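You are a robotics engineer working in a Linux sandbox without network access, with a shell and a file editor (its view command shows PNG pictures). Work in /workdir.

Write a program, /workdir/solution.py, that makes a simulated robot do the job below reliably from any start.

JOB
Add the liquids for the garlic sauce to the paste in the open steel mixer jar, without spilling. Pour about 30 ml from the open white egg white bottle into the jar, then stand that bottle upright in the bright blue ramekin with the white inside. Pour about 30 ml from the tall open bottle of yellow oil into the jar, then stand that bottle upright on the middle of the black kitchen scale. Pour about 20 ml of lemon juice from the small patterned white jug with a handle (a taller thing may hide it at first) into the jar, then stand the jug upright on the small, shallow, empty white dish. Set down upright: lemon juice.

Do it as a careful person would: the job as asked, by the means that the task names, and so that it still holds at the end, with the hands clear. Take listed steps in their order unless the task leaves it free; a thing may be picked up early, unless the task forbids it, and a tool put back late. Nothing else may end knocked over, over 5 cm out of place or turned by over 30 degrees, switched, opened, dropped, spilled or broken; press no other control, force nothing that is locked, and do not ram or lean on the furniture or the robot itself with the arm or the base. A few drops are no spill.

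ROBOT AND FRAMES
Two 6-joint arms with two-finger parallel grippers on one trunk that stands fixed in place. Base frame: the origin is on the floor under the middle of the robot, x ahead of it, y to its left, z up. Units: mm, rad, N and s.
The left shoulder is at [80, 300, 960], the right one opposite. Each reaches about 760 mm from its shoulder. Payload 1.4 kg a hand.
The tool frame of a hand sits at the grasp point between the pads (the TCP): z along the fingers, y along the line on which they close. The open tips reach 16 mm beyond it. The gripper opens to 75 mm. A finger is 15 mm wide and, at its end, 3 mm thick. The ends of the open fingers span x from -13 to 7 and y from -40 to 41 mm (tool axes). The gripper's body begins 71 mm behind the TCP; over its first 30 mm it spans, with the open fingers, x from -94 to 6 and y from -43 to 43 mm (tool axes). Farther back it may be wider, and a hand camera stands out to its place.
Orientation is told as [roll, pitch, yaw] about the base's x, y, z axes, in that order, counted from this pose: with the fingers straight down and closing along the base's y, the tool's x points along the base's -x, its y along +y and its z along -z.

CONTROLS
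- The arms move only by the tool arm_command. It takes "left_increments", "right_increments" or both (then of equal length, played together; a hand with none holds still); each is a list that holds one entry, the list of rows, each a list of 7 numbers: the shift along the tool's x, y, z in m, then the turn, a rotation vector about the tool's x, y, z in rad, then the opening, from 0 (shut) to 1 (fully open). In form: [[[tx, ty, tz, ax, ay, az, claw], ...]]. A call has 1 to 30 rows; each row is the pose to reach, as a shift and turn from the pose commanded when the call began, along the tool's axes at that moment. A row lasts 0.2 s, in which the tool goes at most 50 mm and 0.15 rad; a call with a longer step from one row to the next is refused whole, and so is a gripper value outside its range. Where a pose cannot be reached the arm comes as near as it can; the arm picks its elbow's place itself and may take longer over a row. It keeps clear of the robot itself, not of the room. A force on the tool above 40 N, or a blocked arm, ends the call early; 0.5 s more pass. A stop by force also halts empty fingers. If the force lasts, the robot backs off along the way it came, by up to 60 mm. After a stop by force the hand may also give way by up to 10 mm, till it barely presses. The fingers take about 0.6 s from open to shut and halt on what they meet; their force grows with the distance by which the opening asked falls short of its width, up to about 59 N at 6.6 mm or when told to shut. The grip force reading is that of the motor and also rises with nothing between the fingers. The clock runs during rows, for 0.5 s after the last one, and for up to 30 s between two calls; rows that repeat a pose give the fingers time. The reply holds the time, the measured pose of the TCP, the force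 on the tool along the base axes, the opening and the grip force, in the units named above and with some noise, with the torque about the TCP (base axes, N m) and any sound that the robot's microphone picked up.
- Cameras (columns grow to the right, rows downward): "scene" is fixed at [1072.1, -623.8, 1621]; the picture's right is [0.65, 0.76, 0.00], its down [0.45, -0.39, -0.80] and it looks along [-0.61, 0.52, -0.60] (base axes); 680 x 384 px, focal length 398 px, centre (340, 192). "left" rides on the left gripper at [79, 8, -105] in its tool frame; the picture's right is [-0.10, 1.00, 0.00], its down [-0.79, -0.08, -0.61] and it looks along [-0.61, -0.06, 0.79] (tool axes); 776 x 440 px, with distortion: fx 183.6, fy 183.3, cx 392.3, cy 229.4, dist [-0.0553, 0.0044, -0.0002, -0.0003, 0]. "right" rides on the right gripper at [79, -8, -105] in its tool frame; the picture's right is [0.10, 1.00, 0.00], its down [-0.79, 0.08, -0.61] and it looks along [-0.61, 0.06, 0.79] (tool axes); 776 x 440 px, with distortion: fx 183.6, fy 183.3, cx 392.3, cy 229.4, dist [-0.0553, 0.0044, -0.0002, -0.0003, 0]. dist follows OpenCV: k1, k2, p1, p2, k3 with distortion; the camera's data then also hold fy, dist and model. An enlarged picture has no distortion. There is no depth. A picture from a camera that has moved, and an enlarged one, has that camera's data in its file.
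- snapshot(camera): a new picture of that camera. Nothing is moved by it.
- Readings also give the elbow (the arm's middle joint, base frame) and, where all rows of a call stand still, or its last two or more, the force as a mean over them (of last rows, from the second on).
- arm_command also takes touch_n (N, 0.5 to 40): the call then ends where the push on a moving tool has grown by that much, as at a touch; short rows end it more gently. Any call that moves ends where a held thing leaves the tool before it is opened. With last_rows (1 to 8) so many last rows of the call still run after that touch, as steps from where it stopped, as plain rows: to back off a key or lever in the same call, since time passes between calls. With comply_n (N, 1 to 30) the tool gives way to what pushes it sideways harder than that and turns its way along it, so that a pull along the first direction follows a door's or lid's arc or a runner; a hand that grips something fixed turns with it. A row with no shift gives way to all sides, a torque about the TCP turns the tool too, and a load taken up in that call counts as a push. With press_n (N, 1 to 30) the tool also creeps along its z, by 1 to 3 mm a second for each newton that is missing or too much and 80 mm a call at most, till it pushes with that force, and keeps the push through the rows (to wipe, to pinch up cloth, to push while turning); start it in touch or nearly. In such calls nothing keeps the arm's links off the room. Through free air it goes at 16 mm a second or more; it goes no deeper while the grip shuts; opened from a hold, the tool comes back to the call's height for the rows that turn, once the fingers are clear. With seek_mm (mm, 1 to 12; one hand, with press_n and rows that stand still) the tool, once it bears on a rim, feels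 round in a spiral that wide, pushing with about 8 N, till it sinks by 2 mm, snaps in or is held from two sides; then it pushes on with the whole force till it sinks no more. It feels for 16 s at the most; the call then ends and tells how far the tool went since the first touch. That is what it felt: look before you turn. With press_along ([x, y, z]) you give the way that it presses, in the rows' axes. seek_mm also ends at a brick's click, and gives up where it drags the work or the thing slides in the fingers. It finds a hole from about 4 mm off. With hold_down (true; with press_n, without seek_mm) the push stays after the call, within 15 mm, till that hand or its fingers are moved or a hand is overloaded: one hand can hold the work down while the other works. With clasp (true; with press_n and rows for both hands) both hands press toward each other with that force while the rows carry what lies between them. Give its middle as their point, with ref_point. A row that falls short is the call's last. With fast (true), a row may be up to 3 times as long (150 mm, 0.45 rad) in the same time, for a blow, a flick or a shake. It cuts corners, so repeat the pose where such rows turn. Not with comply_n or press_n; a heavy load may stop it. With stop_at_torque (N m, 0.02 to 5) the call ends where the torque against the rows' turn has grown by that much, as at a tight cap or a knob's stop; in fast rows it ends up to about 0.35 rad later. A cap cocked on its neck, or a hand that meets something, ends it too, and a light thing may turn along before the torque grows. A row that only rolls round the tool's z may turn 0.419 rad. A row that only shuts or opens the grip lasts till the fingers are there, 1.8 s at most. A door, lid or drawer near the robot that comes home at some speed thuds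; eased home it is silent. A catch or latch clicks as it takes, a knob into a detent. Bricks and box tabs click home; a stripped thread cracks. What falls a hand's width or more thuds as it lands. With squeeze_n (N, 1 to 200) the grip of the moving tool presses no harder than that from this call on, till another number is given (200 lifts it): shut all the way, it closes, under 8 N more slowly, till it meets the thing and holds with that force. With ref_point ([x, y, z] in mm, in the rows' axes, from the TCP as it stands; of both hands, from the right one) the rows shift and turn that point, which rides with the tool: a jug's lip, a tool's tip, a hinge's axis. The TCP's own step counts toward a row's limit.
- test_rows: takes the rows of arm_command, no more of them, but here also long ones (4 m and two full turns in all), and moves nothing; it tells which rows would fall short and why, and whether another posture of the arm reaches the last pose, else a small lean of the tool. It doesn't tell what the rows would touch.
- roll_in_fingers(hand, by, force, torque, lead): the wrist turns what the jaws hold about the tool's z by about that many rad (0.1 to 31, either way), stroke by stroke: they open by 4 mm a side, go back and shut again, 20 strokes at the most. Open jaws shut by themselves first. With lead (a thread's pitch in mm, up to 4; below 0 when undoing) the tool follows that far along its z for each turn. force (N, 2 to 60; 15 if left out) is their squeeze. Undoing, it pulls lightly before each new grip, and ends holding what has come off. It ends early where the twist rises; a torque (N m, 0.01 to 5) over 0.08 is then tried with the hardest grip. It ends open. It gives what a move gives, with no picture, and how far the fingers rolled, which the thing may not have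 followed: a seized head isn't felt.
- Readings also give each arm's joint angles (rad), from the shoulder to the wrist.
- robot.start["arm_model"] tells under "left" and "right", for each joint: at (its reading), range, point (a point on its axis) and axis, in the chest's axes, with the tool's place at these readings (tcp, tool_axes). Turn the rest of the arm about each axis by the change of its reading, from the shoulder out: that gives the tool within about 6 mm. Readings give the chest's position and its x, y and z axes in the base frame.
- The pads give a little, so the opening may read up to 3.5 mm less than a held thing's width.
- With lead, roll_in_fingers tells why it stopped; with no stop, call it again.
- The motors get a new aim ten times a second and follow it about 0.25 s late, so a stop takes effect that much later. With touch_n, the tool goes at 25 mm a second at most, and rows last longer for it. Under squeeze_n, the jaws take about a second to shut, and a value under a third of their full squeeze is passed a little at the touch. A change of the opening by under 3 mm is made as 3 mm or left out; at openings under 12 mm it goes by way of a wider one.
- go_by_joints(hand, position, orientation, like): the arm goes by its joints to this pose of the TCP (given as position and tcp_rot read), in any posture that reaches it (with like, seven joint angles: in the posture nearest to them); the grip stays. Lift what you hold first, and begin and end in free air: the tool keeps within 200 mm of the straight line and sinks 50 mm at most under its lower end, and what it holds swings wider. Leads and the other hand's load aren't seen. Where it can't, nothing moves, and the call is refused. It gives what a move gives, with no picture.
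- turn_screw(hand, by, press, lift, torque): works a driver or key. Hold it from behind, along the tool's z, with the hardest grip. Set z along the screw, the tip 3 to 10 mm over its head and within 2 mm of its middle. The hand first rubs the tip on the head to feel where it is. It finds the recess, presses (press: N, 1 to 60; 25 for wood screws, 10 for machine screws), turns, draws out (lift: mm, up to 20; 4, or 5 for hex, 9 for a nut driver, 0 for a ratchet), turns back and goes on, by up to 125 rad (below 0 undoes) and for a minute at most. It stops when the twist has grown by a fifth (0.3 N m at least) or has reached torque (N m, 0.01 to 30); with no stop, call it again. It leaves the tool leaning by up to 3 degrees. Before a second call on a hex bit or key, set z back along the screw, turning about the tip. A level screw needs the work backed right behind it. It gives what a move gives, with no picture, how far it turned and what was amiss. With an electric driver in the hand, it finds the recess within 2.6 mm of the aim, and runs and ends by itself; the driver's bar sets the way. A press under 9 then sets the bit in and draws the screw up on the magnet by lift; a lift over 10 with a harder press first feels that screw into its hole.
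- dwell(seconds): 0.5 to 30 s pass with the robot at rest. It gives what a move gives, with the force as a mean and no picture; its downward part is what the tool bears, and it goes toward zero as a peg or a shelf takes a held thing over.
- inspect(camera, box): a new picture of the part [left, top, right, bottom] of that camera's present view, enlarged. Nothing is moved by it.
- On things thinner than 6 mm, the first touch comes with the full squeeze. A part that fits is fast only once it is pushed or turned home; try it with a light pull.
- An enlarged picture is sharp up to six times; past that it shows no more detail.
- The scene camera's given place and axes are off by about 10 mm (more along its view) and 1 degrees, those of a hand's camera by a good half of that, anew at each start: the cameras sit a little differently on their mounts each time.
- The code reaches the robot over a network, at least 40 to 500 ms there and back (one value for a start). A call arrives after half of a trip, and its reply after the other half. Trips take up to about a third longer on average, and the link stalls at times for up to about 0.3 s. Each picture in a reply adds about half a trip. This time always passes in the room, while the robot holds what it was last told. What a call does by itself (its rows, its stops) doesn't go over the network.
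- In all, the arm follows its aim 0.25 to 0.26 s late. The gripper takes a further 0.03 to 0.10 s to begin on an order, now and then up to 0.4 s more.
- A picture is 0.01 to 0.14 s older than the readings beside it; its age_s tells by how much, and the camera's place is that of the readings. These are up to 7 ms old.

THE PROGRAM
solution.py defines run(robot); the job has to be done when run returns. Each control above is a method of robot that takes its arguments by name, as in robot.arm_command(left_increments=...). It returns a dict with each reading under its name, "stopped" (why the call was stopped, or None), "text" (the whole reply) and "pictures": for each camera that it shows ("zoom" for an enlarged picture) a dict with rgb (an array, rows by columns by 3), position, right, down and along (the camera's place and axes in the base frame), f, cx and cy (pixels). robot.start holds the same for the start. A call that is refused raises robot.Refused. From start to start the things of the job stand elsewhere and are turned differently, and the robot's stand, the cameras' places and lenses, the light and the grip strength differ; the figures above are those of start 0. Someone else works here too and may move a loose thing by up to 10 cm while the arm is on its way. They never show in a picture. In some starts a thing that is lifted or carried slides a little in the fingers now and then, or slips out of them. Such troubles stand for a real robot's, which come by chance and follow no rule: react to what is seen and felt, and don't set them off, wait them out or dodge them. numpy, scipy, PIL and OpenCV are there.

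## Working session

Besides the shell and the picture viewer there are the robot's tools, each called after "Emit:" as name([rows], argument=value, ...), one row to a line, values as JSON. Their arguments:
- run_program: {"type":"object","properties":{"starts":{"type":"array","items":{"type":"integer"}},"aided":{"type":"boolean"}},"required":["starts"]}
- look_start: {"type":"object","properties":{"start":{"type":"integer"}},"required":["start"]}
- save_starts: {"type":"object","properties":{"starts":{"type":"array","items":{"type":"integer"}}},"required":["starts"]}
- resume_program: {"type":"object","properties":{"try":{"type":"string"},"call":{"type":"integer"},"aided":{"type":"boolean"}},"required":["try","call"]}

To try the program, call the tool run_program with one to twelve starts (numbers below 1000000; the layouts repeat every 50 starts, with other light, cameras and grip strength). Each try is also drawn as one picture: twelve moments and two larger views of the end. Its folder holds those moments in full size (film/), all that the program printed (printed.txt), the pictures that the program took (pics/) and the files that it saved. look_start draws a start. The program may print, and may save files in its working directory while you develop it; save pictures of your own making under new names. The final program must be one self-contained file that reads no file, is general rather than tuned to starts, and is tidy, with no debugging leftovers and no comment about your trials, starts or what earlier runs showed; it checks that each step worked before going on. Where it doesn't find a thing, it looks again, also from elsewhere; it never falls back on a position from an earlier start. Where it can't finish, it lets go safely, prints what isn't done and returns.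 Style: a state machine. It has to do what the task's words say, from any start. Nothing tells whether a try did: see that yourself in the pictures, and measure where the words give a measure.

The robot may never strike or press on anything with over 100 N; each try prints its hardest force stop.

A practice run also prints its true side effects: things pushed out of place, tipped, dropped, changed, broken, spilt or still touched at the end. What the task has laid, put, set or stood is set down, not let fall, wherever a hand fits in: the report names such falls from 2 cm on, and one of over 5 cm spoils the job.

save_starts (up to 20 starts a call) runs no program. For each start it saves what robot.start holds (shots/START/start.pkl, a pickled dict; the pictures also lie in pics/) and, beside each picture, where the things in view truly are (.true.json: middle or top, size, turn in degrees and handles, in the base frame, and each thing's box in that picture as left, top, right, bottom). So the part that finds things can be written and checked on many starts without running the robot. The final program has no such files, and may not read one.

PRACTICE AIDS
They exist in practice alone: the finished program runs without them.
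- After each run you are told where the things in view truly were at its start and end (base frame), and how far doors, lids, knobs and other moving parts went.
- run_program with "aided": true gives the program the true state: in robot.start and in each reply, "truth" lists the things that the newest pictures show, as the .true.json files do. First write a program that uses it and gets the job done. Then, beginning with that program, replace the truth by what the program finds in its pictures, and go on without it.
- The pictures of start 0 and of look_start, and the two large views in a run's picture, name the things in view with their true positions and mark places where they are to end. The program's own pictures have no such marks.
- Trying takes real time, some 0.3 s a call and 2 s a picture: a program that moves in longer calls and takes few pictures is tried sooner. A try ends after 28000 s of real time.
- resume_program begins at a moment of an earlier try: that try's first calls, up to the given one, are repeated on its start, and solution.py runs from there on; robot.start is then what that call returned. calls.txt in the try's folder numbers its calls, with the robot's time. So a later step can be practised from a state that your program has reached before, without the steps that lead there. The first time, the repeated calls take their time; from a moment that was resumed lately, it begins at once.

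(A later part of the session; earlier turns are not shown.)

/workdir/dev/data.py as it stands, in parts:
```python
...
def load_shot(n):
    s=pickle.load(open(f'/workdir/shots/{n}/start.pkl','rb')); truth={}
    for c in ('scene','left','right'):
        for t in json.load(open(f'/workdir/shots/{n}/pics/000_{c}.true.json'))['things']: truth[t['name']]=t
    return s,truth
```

```bash
cd /workdir; cat dev/util.py dev/data.py dev/views.py dev/rig.py dev/run014.py dev/build.py; cat dev/t_cal5.py; ls runs; ls shots/0 shots/0/pics
```

```text
from sol import *
from data import *
from mont import mont
import time
np.set_printoptions(precision=2, suppress=True, linewidth=170)
NAMES={'egg':'egg white bottle','oil':'oil bottle','jug':'lemon juice jug','jar':'steel mixer jar','ramekin':'ramekin','dish':'dip dish','scale':'kitchen scale'}
def true_pose(truth,k):
    t=truth[NAMES[k]]; c=np.array(t['centre'],float); yaw=math.radians(t['yaw']); c[2]=t['foot_top_z'][0]
    if k=='jar': c-=polar(16.,yaw)
    if k=='jug': c-=polar(15.,yaw); yaw+=math.pi
    if k=='scale': yaw+=math.pi/2
    return pose(rot(Z,yaw),c)
def draw(view,items,scale=1,crop=None,step=2.5):
    im=view.rgb[...,::-1].copy()
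    if crop is not None: x0,y0,x1,y1=crop; im=im[y0:y1,x0:x1]
    else: x0=y0=0
    im=cv2.resize(im,None,fx=scale,fy=scale,interpolation=cv2.INTER_CUBIC)
    for shape,T,*col in items:
        rows=shape.edges(apply(inv(T),view.eye),step); uv=view.pixels(apply(T,rows[:,:3]))
        for p in (uv-[x0,y0]+0.5)*scale-0.5:
            if np.abs(p).max()<5000: cv2.circle(im,tuple(np.round(p*4).astype(int)),4,col[0] if col else (0,0,255),-1,cv2.LINE_AA,2)
    return im
def closeup(view,shape,T,size=420,step=3,extra=()):
    rows=shape.edges(apply(inv(T),view.eye),3); uv=view.pixels(apply(T,rows[:,:3]))
    c=(uv.min(0)+uv.max(0))/2; r=(uv.max(0)-uv.min(0)).max()*0.58+3
    x0,y0=np.maximum(c-r,0).astype(int); x1,y1=np.minimum(c+r,view.size).astype(int)
    if x1<=x0+2 or y1<=y0+2: return np.zeros((size,size,3),np.uint8)
    im=draw(view,[(shape,T),*extra],size/(2*r+1),(x0,y0,x1,y1),step)
    return im if view.camera=='scene' else im[::-1,::-1].copy()
import glob, pickle, json, cv2, numpy as np
def load_run(run):
    """list of dicts: pic (with rgb), cam, q (of that hand), truth at the time"""
    log=pickle.load(open(run+'/log.pkl','rb'))
    files=[f for f in sorted(glob.glob(run+'/pics/*.png')) if not f.split('/')[-1].startswith('000')]
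    out=[]; last={}; truth={}; k=0
    for e in log:
        r=e['r']; last.update(r)
        for t in r.get('truth') or []: truth[t['name']]=t
        for c,p in (r.get('pictures') or {}).items():
            p=dict(p); p['rgb']=cv2.imread(files[k])[...,::-1].copy(); f=files[k]; k+=1
            cam=c
            if c=='zoom':
                cam='scene'
                for h in ('left','right'):
                    if h+'_position' in last and np.linalg.norm(p['position']-np.array(last[h+'_position']))<150: cam=h
            out.append(dict(pic=p,cam=cam,zoom=c=='zoom',file=f,q=None if cam=='scene' else np.delete(last[cam+'_joint angles'],2),truth=dict(truth),last=dict(last)))
    for o in out: o['all']=truth
    return out
def load_shot(n):
    s=pickle.load(open(f'/workdir/shots/{n}/start.pkl','rb')); truth={}
    for c in ('scene','left','right'):
        for t in json.load(open(f'/workdir/shots/{n}/pics/000_{c}.true.json'))['things']: truth[t['name']]=t
    return s,truth
from util import *
def calibrated(starts=(0,6,9,13,19,22)):
    out=pickle.load(open('dev/cal2.pkl','rb')); res=pickle.load(open('dev/cal.pkl','rb'))
    for s in starts:
        D_=load_run(f'runs/014_start{s}')
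        for cam in('scene','left','right'):
            P,tr=res[s,cam]; i=-1
            for o,(p,free) in zip([o for o in D_ if o['cam']==cam],P):
                v=View(o['pic'],cam); v.pose=p; v.free=free; v.zoom=o['zoom']; v.s=s; v.truth=tr
                if cam!='scene':
                    i+=not o['zoom']; v.pose=out[s,cam][i]['true']
                yield v
from kin import *
import pickle, cv2
np.set_printoptions(precision=3, suppress=True, linewidth=160)

def between(A, B, n=20):
    u = np.linspace(0, 1, n)
    rv = Rot.from_matrix(A[:3, :3].T @ B[:3, :3]).as_rotvec()
    return pose(A[:3, :3] @ Rot.from_rotvec(u[:, None] * rv).as_matrix(), A[:3, 3] + u[:, None] * (B[:3, 3] - A[:3, 3]))

def resample(path, speed, turn):
    path = np.asarray(path)
    rel = inv(path[:-1]) @ path[1:]
    rv = Rot.from_matrix(rel[:, :3, :3]).as_rotvec()
    dt = np.maximum(np.linalg.norm(rel[:, :3, 3], axis=1) / speed, np.linalg.norm(rv, axis=1) / turn) + 1e-9
    s = np.r_[0, np.cumsum(dt)]
    n = max(1, int(np.ceil(s[-1] / 0.2)))
    n += min(n, 3)
    w = np.minimum(1, np.minimum(np.arange(1, n + 1), np.arange(n, 0, -1)) / 4)
    at = np.cumsum(w) / w.sum() * s[-1]
    i = np.clip(np.searchsorted(s, at) - 1, 0, len(dt) - 1)
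    u = ((at - s[i]) / dt[i])[:, None]
    return path[i] @ pose(Rot.from_rotvec(rv[i] * u).as_matrix(), rel[i, :3, 3] * u)

class Rig:
    def __init__(s, robot):
        s.robot = robot; s.last = dict(robot.start); s.log = []
        s.truth = robot.start.get('truth')
        s.cmd = {h: s.read(h) for h in SIDE}
        s.grip = {h: 1.0 if s.last[h + '_gripper_width'] > 70 else 0.0 for h in SIDE}
    def q(s, h): return np.delete(s.last[h + '_joint angles'], 2)
    def read(s, h): return pose(from_rpy(s.last[h + '_tcp_rot']), s.last[h + '_position'])
    def note(s, r, tag=''):
        s.last.update(r)
        if r.get('truth'): s.truth = r['truth']
        s.log.append(dict(tag=tag, cmd={h: s.cmd[h].copy() for h in SIDE}, r={k: (v if k != 'pictures' else {c: {a: b for a, b in p.items() if a != 'rgb'} for c, p in v.items()}) for k, v in r.items() if k != 'text'}))
        return r
    def thing(s, name): return [t for t in s.truth if t['name'] == name][0]
    def rows(s, h, poses, grip=None, **kw):
        if grip is not None: s.grip[h] = grip
        for k in range(0, len(poses), 30):
            part = np.asarray(poses[k:k + 30]); rel = inv(s.cmd[h]) @ part
            rows = np.c_[rel[:, :3, 3] / 1000, Rot.from_matrix(rel[:, :3, :3]).as_rotvec(), np.full(len(rel), s.grip[h])]
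            r = s.robot.arm_command(**{h + '_increments': [rows.tolist()]}, **kw)
            s.cmd[h] = part[-1].copy(); s.note(r, 'move')
            if r['stopped']:
                print('STOPPED', r['stopped']); s.cmd[h] = s.read(h); break
        return r
    def follow(s, h, path, speed=150, turn=0.55, **kw): return s.rows(h, resample(np.concatenate([s.cmd[h][None], path]), speed, turn), **kw)
    def line(s, h, T, **kw): return s.follow(h, between(s.cmd[h], T), **kw)
    def joints(s, h, T, **kw):
        qa, qb = ik(h, s.cmd[h])[0], ik(h, T)
        if qb[1] < 0: print('IK margin', qb)
        return s.follow(h, fk(h, np.linspace(qa, qb[0], 40)), **kw)
    def shift(s, h, d, **kw): return s.line(h, pose(None, d) @ s.cmd[h], **kw)
    def err(s, h):
        E = s.read(h)
        return E[:3, 3] - s.cmd[h][:3, 3], np.degrees(Rot.from_matrix(E[:3, :3] @ s.cmd[h][:3, :3].T).as_rotvec()), np.degrees(s.q(h) - ik(h, s.cmd[h])[0])
    def snap(s, c): return s.note(s.robot.snapshot(camera=c), 'snap')['pictures'][c]
    def zoom(s, c, box): return s.note(s.robot.inspect(camera=c, box=[float(b) for b in box]), 'zoom')['pictures']['zoom']
    def zoom_at(s, c, pic, p, half):
        u, v = project(pic, np.array([p], float))[0]
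        r = half * pic['f'] / np.linalg.norm(np.array(p) - pic['position'])
        H, W = pic['rgb'].shape[:2]
        return s.zoom(c, [max(0, u - r), max(0, v - r), min(W, u + r), min(H, v + r)])
    def save(s, name='log.pkl'): pickle.dump(s.log, open(name, 'wb'))

def project(pic, P):
    C = (np.asarray(P) - pic['position']) @ np.array([pic['right'], pic['down'], pic['along']]).T
    x, y = C[..., 0] / C[..., 2], C[..., 1] / C[..., 2]
    if pic.get('dist') is not None:
        k1, k2, p1, p2, k3 = pic['dist']; r2 = x * x + y * y; g = 1 + r2 * (k1 + r2 * (k2 + r2 * k3))
        x, y = x * g + 2 * p1 * x * y + p2 * (r2 + 2 * x * x), y * g + p1 * (r2 + 2 * y * y) + 2 * p2 * x * y
    return np.stack([pic['cx'] + pic['f'] * x, pic['cy'] + pic.get('fy', pic['f']) * y], -1)

D = np.radians
def settle(g, h, T, n=2, quiet=True):
    for i in range(n):
        E = g.read(h); d = T[:3, 3] - E[:3, 3]; dR = T[:3, :3] @ E[:3, :3].T
        g.line(h, pose(dR @ g.cmd[h][:3, :3], g.cmd[h][:3, 3] + d))
def hold(g, h, n=3, **kw): return g.rows(h, [g.cmd[h]] * n, **kw)
def tilted(G, lip, az, spin, tilt, H, r):
    """tool pose for a vessel (grasp G in its frame) tipped by tilt toward azimuth az; spin = azimuth of the lip in the vessel frame"""
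    R = rot(Z, az) @ rot(Y, tilt) @ rot(Z, -spin)
    return pose(R, np.asarray(lip) - R @ np.array([r * np.cos(spin), r * np.sin(spin), H])) @ G
def cam_tool(h, at, target, down=0.0):
    d = np.asarray(target, float) - at
    R = heading(np.arctan2(d[1], d[0]), np.arctan2(-d[2], np.hypot(d[0], d[1])) + down)
    return pose(R, np.asarray(at) - R @ [79, 8 * SIDE[h], -105])
def show(g, name):
    t = [t for t in g.truth if t['name'] == name]
    return {k: t[0][k] for k in ('centre', 'tilt', 'yaw', 'foot_top_z', 'size')} if t else None

def restore(g, run):
    import glob
    log = pickle.load(open(glob.glob(f'/workdir/runs/{run}*')[0] + '/log.pkl', 'rb'))
    for e in log:
        if abs(e['r'].get('t', -9) - g.robot.start['t']) < 0.25:
            g.cmd = {h: e['cmd'][h].copy() for h in SIDE}; return
    print('no such moment')
def bias(g, h, T):
    dp = g.cmd[h][:3, 3] - T[:3, 3]; dR = g.cmd[h][:3, :3] @ T[:3, :3].T
    return lambda A: pose(dR @ A[:3, :3], A[:3, 3] + dp)
def goto(g, h, T, n=1, **kw):
    g.line(h, bias(g, h, g.read(h))(T), **kw); settle(g, h, T, n)
def put(g, h, GB, at, yaw=0.0, back=70, up=80):
    S = pose(rot(Z, yaw), at) @ GB
    goto(g, h, pose(None, [0, 0, 25]) @ S)
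    g.line(h, pose(None, [0, 0, 2]) @ S, speed=40); hold(g, h, 6, grip=1.0)
    g.line(h, g.cmd[h] @ pose(None, [0, 0, -back]))
    if up: g.shift(h, [0, 0, up])
def pick(g, h, GB, at, yaw=0.0, back=90, up=70):
    G = pose(rot(Z, yaw), at) @ GB
    goto(g, h, G @ pose(None, [0, 0, -back])); goto(g, h, G, 2)
    r = hold(g, h, 6, grip=0.0); print('grip', r[h + '_gripper_width'], r[h + '_finger_force'])
    g.shift(h, [0, 0, up])

def sweep(g, h, dq, offs, rows=3):
    """visit joint offsets offs*dq round the present command; gives rows of (direction, read - commanded joints, force, torque)"""
    q0 = ik(h, g.cmd[h])[0]; out = []; prev = 0
    for o in offs:
        path = fk(h, q0 + np.outer(np.r_[np.linspace(prev, o, rows + 1)[1:], o], dq))
        r = g.rows(h, path)
        out.append(np.r_[np.sign(o - prev), np.degrees(g.q(h) - q0 - o * np.array(dq)), r[h + '_ft_force'], r[h + '_torque']]); prev = o
    return np.array(out)

def cam_of(h, T):
    s = SIDE[h]
    A = np.array([[-0.10 * s, 1.0, 0.0], [-0.79, -0.08 * s, -0.61], [-0.61, -0.06 * s, 0.79]]); u, _, v = np.linalg.svd(A); A = u @ v
    return T @ pose(A.T, [79, 8 * s, -105])
import sys, os, time; sys.path.insert(0, '/workdir/dev')
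from rig import *
def both(g, goal, speed=200, turn=0.6):
    Q={h:np.linspace(ik(h,g.cmd[h])[0],ik(h,goal[h])[0],40) for h in SIDE}
    n=max(len(resample(fk(h,Q[h]),speed,turn)) for h in SIDE)+1
    u=np.arange(1,n+1)/n; u=0.5*u+0.5*(3*u*u-2*u**3)
    P={h:fk(h,Q[h][0]+u[:,None]*(Q[h][-1]-Q[h][0])) for h in SIDE}
    for k in range(0,n,30):
        kw={}
        for h in SIDE:
            rel=inv(g.cmd[h])@P[h][k:k+30]
            kw[h+'_increments']=[np.c_[rel[:,:3,3]/1000,Rot.from_matrix(rel[:,:3,:3]).as_rotvec(),np.ones(len(rel))].tolist()]
            g.cmd[h]=P[h][k:k+30][-1]
        g.note(g.robot.arm_command(**kw),'move')
def run(robot):
    t0=time.time(); print('began',time.strftime('%X'))
    g = Rig(robot)
    both(g,{h:pose(heading(0,D(70)),[min(g.cmd[h][0,3],330),g.cmd[h][1,3],1080]) for h in SIDE})
    plan=[(360,300,1150,-10,50,0),(350,380,1130,-30,40,0),(400,230,1170,-20,20,0),(400,250,1190,-15,15,85),(400,250,1190,-15,15,-85),(400,200,1180,5,35,45),(330,330,1060,-25,25,0)]
    for k,(x,y,z,az,dip,roll) in enumerate(plan):
        goal={h:pose(heading(D(az)*s,D(dip),D(roll)*s),[x,y*s,z]) for h,s in SIDE.items()}
        assert all(ik(h,goal[h])[1]>0 for h in SIDE),(k,ik('left',goal['left']))
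        both(g,goal)
        for h in SIDE:
            g.snap(h)
            if k==0: g.zoom(h,[200,0,580,215])
            if k==2: g.zoom(h,[230,170,550,350])
        if k==0:
            sc=g.snap('scene')
            for p in ([540,220,950],[560,-20,980],[560,-230,950]): g.zoom_at('scene',sc,p,190)
    g.save(); print(time.time()-t0,time.strftime('%X'))
import glob,sys
src=''.join(open(f).read() for f in sorted(glob.glob('/workdir/src/*.py'))).rstrip()+'\n'
open('/workdir/dev/sol.py','w').write(src)
if len(sys.argv)>1: open('/workdir/solution.py','w').write(src)
from util import *
out=pickle.load(open('dev/cal2.pkl','rb')); M=pickle.load(open('dev/cal3.pkl','rb')); keys=list(out)
B=shift(-0.5,-0.3,-3.5)
def model(kind,h,q,p):
    T=forward(h,q+p[:6]*DEG); T0=forward(h,q)
    if kind=='base': T=shift(p[6:9])@T
    if kind=='tool': T=T@shift(p[6:9])
    if kind=='both': T=shift(p[6:9])@T@shift(p[9:12])
    if kind=='scale': T[:,:3,3]=T0[:,:3,3]+(T[:,:3,3]-T0[:,:3,3])*(1+p[9]/30)+p[6:9]
    if kind=='free': T[:,:3,3]=forward(h,q+p[6:12]*DEG/5)[:,:3,3]
    return T
for kind,n in (('none',6),('base',9),('tool',9),('both',12),('scale',10),('free',12)):
    E=[]; cost=0
    for k in keys:
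        rows=[r for r in out[k] if r['n']>=2]; q=np.array([r['q'] for r in rows]); sd=np.array([r['sd'][:3] for r in rows])
        def err(p): return np.array([difference(t,r['true']) for t,r in zip(model(kind,k[1],q,p)@B@M[k],rows)])
        def res(p): e=err(p); return np.r_[(e[:,:3]/sd).ravel(),e[:,3:].ravel()/(.2*DEG),p[:6]/5,p[6:]/30]
        r=least_squares(res,np.zeros(n),loss='soft_l1'); e=err(r.x); E.append(e); cost+=r.cost
        if kind in('base','scale'): print('   ',k,r.x,np.sqrt((e[:,:3]**2).mean(0)))
    print(kind,round(cost),np.sqrt((np.vstack(E)**2).mean(0))*[1,1,1,57,57,57])
003_start0
004_start0
005_start0
006_start0
007_start0
008_start0
009_start0
010_start0
011_start0
012_start0
013_start0
014_start0
014_start13
014_start19
014_start22
014_start6
014_start9
015_start0
shots/0:
pics
start.pkl

shots/0/pics:
000_left.json
000_left.png
000_left.true.json
000_right.json
000_right.png
000_right.true.json
000_scene.json
000_scene.png
000_scene.true.json
```

View /workdir/start0/pics/000_scene.png

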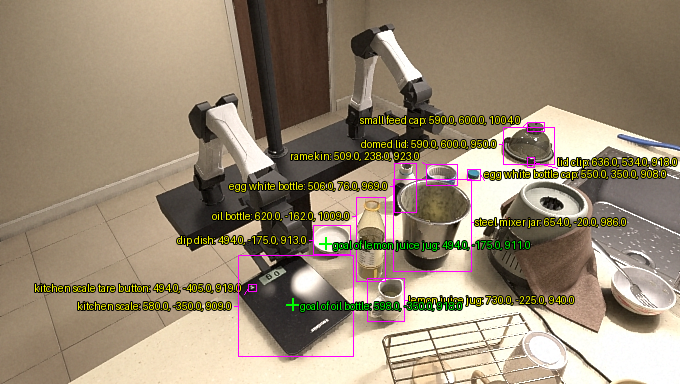

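```bash
cd /workdir; cat dev/mont.py; ls runs/014_start9/pics | grep png | tr '\n' ' '; python3 - <<'E'
import cv2,glob,numpy as np
fs=sorted(glob.glob('/workdir/runs/014_start9/pics/*.png'))
ims=[]
for f in fs[3:]:
    im=cv2.imread(f); im=cv2.resize(im,(388,220),interpolation=cv2.INTER_AREA)
    if 'scene' not in f: im=im[::-1,::-1].copy()
    cv2.putText(im,f.split('/')[-1][:-4],(3,14),0,0.45,(0,255,0),1); ims.append(im)
while len(ims)%4: ims.append(ims[0]*0)
cv2.imwrite('/workdir/pics/a.png',np.vstack([np.hstack(ims[i:i+4]) for i in range(0,len(ims),4)]))
E
```

```text
import sys, glob, numpy as np, cv2
def mont(files, cols=2, out='pics/a.png', scale=1.0, crop=None, label=True):
    ims=[cv2.imread(f) if isinstance(f,str) else f for f in files]
    if crop: ims=[i[crop[1]:crop[3],crop[0]:crop[2]] for i in ims]
    if scale!=1: ims=[cv2.resize(i,None,fx=scale,fy=scale,interpolation=cv2.INTER_AREA if scale<1 else cv2.INTER_CUBIC) for i in ims]
    H=max(i.shape[0] for i in ims); W=max(i.shape[1] for i in ims)
    rows=(len(ims)+cols-1)//cols
    M=np.zeros((rows*H,cols*W,3),np.uint8)
    for k,i in enumerate(ims):
        y,x=k//cols*H,k%cols*W
        M[y:y+i.shape[0],x:x+i.shape[1]]=i
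        if label and isinstance(files[k],str): cv2.putText(M,files[k].split('/')[-1][:-4][:9],(x+2,y+12),0,0.4,(0,255,255),1)
    cv2.imwrite(out,M)
if __name__=='__main__':
    run=sorted(glob.glob(f'runs/{sys.argv[1]}*'))[-1]
    ids=[]
    for a in sys.argv[2].split(','):
        if '-' in a:
            p=a.split('-'); ids+=range(int(p[0]),int(p[1])+1,int(p[2]) if len(p)>2 else 1)
        else: ids.append(int(a))
    files=[f for i in ids for f in sorted(glob.glob(f'{run}/pics/{i:03d}_*.png'))]
    mont(files,int(sys.argv[3]) if len(sys.argv)>3 else 2,scale=float(sys.argv[4]) if len(sys.argv)>4 else 1,crop=eval(sys.argv[5]) if len(sys.argv)>5 else None)
000_left.png 000_right.png 000_scene.png 003_left.png 004_zoom.png 006_right.png 007_zoom.png 008_scene.png 009_zoom.png 010_zoom.png 011_zoom.png 013_left.png 014_right.png 017_left.png 018_zoom.png 019_right.png 020_zoom.png 023_left.png 024_right.png 027_left.png 028_right.png 031_left.png 032_right.png 034_left.png 035_right.png 
```

View /workdir/pics/a.png

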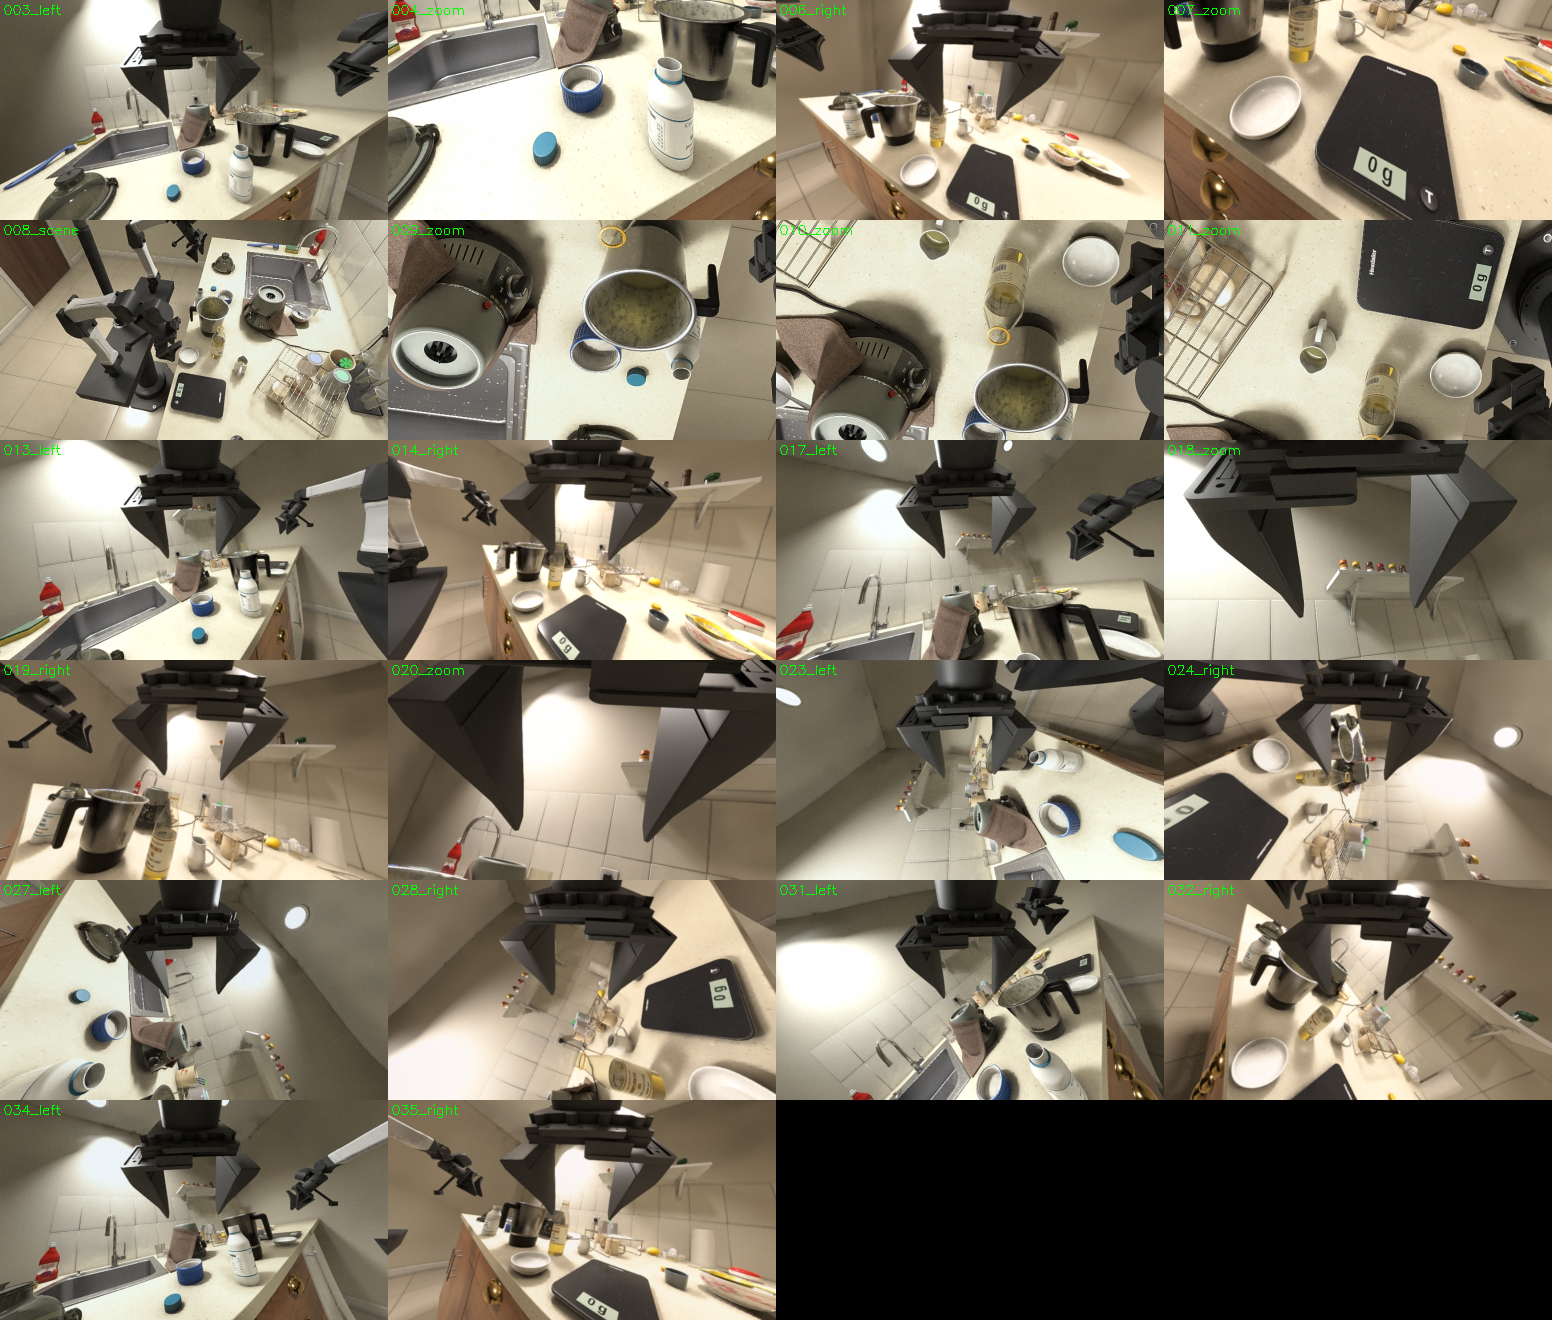

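```bash
cd /workdir; python3 - <<'E'
import sys; sys.path.insert(0,'dev')
from util import *
log=pickle.load(open('runs/014_start9/log.pkl','rb'))
r=log[0]['r']
np.set_printoptions(precision=6)
for k,v in r.items():
    if k not in('truth','pictures'): print(k,v)
s,tr=load_shot(9)
print(s.keys()); print({k:(v if k!='rgb' else 0) for k,v in s['pictures']['left'].items()})
for k,t in tr.items(): print(k,{a:b for a,b in t.items() if a not in('name','box')})
for n in range(0,30,3):
    s,tr=load_shot(n); print(n,s['pictures']['scene']['position'],s['pictures']['scene']['f'],s['pictures']['scene']['rgb'].shape,tr['kitchen scale']['yaw'],s['chest position'])
E
```

```text
stopped None
t 2.6
left_position [304.1, 297.9, 1076.3]
left_tcp_rot [-0.004, -0.335, 0.0]
left_ft_force [-0.5, 0.9, -3.4]
left_torque [-0.02, -0.06, -0.02]
left_gripper_width 75.0
left_finger_force 0.0
left_joint angles [0.007, -0.176, 0.0, 1.59, 1.393, 1.571, 0.007]
left_elbow [33.9, 299.9, 1220.1]
right_position [307.5, -299.3, 1076.2]
right_tcp_rot [0.0, -0.337, -0.002]
right_ft_force [-0.6, -1.1, -3.1]
right_torque [0.02, -0.08, 0.05]
right_gripper_width 75.0
right_finger_force 0.1
right_joint angles [0.002, -0.164, 0.0, 1.581, 1.388, 1.571, 0.003]
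right_elbow [37.0, -300.1, 1220.1]
left joints allow a turn about the tool's z of [2.269, -2.094]
right joints allow a turn about the tool's z of [2.094, -2.094]
chest position [0.0, 0.1, 960.0]
chest axes [[1.0, 0.0, 0.0], [0.0, 1.0, 0.0], [0.0, 0.0, 1.0]]
dict_keys(['stopped', 'text', 't', 'left_position', 'left_tcp_rot', 'left_ft_force', 'left_torque', 'left_gripper_width', 'left_finger_force', 'left_joint angles', 'left_elbow', 'right_position', 'right_tcp_rot', 'right_ft_force', 'right_torque', 'right_gripper_width', 'right_finger_force', 'right_joint angles', 'right_elbow', 'chest position', 'chest axes', 'pictures', 'arm_model'])
{'position': array([224.4, 306.8, 993.4]), 'right': array([ 0.1086,  0.994 , -0.0069]), 'down': array([ 0.792 , -0.0823,  0.6049]), 'along': array([ 0.6007, -0.0711, -0.7963]), 'f': 183.6, 'cx': 392.3, 'cy': 229.4, 'fy': 183.3, 'dist': array([-0.0553,  0.0044, -0.0002, -0.0003,  0.    ]), 'model': 'radial', 'age_s': 0.042, 'rgb': 0}
egg white bottle {'centre': [390.0, 174.0, 969.0], 'size': [56.0, 56.0, 138.0], 'yaw': -60.0, 'tilt': 0, 'foot_top_z': [900.0, 1038.0]}
steel mixer jar {'centre': [459.0, 19.0, 986.0], 'size': [192.0, 160.0, 171.0], 'yaw': -175.0, 'tilt': 0, 'foot_top_z': [900.0, 1071.0], 'handles': [[373.0, 11.0, 1003.0]]}
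ramekin {'centre': [530.0, 264.0, 923.0], 'size': [90.0, 88.0, 46.0], 'yaw': 166.0, 'tilt': 0, 'foot_top_z': [900.0, 946.0]}
oil bottle {'centre': [527.0, -132.0, 1009.0], 'size': [62.0, 62.0, 218.0], 'yaw': -89.0, 'tilt': 0, 'foot_top_z': [900.0, 1118.0]}
kitchen scale pan {'top': [498.0, -350.0, 918.0], 'size': [146.0, 140.0], 'yaw': -90.0}
lemon juice jug {'centre': [643.0, -205.0, 940.0], 'size': [92.0, 60.0, 80.0], 'yaw': -97.0, 'tilt': 0, 'foot_top_z': [900.0, 980.0], 'handles': [[638.0, -248.0, 951.0]]}
dip dish {'centre': [397.0, -173.0, 913.0], 'size': [95.0, 93.0, 26.0], 'yaw': 44.0, 'tilt': 0, 'foot_top_z': [900.0, 926.0]}
kitchen scale tare button {'centre': [394.0, -405.0, 919.0], 'handles': [[394.0, -405.0, 921.0]], 'moves': 'slides', 'axis': [0.0, 0.0, -1.0], 'now': -0.0, 'shut_open': [0.0, 2.0]}
egg white bottle cap {'centre': [450.0, 350.0, 908.0], 'size': [36.0, 36.0, 16.0], 'yaw': -90.0, 'tilt': 0, 'foot_top_z': [900.0, 916.0]}
kitchen scale {'centre': [480.0, -350.0, 909.0], 'size': [170.0, 220.0, 18.0], 'yaw': -90.0, 'tilt': 0, 'foot_top_z': [900.0, 918.0]}
lid clip {'centre': [536.0, 534.0, 918.0], 'handles': [[538.0, 530.0, 902.0]], 'moves': 'turns', 'axis': [-0.82, -0.57, 0.0], 'pivot': [532.0, 539.0, 925.0], 'now': 0.0, 'shut_open': [0.0, 95.0]}
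domed lid {'centre': [490.0, 600.0, 950.0], 'size': [160.0, 160.0, 98.0], 'yaw': -90.0, 'tilt': 0, 'foot_top_z': [901.0, 999.0]}
small feed cap {'centre': [490.0, 600.0, 1004.0], 'size': [52.0, 52.0, 27.0], 'yaw': -90.0, 'tilt': 0, 'foot_top_z': [991.0, 1018.0]}
top drawer {'centre': [589.0, -58.0, 779.0], 'handles': [[357.0, -58.0, 794.0]], 'moves': 'slides', 'axis': [-1.0, 0.0, 0.0], 'now': 0.0, 'shut_open': [0.0, 475.0]}
salt pot {'centre': [650.0, -515.0, 920.0], 'size': [56.0, 55.0, 40.0], 'yaw': -90.0, 'tilt': 0, 'foot_top_z': [900.0, 940.0]}
0 [1072.1 -623.8 1621. ] 398.3 (384, 680, 3) -90.0 [0.1, 0.1, 959.9]
3 [  56.7 -701.6 2173.1] 527.5 (384, 680, 3) -90.0 [-0.0, 0.0, 960.2]
6 [ 406.6  615.6 1789.6] 378.9 (384, 680, 3) -90.0 [-0.1, 0.1, 959.9]
9 [ 502.6 -685.2 1787.6] 363.5 (384, 680, 3) -90.0 [0.0, 0.1, 960.0]
12 [1050.9 -204.4 1865.9] 456.1 (384, 680, 3) -90.0 [0.0, 0.0, 959.9]
15 [ 864.9 -422.8 1845.8] 412.2 (384, 680, 3) -90.0 [0.0, -0.2, 960.1]
18 [ 782.  -545.7 1810.2] 359.8 (384, 680, 3) -90.0 [-0.1, 0.1, 959.9]
21 [ 750.1 -510.9 1897.2] 365.8 (384, 680, 3) -90.0 [-0.0, -0.1, 960.0]
24 [  -4.3 -565.2 1808. ] 460.4 (384, 680, 3) -90.0 [0.1, 0.1, 959.9]
27 [ 506.4 -623.  1850.3] 402.2 (384, 680, 3) -90.0 [0.0, 0.0, 960.1]
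```

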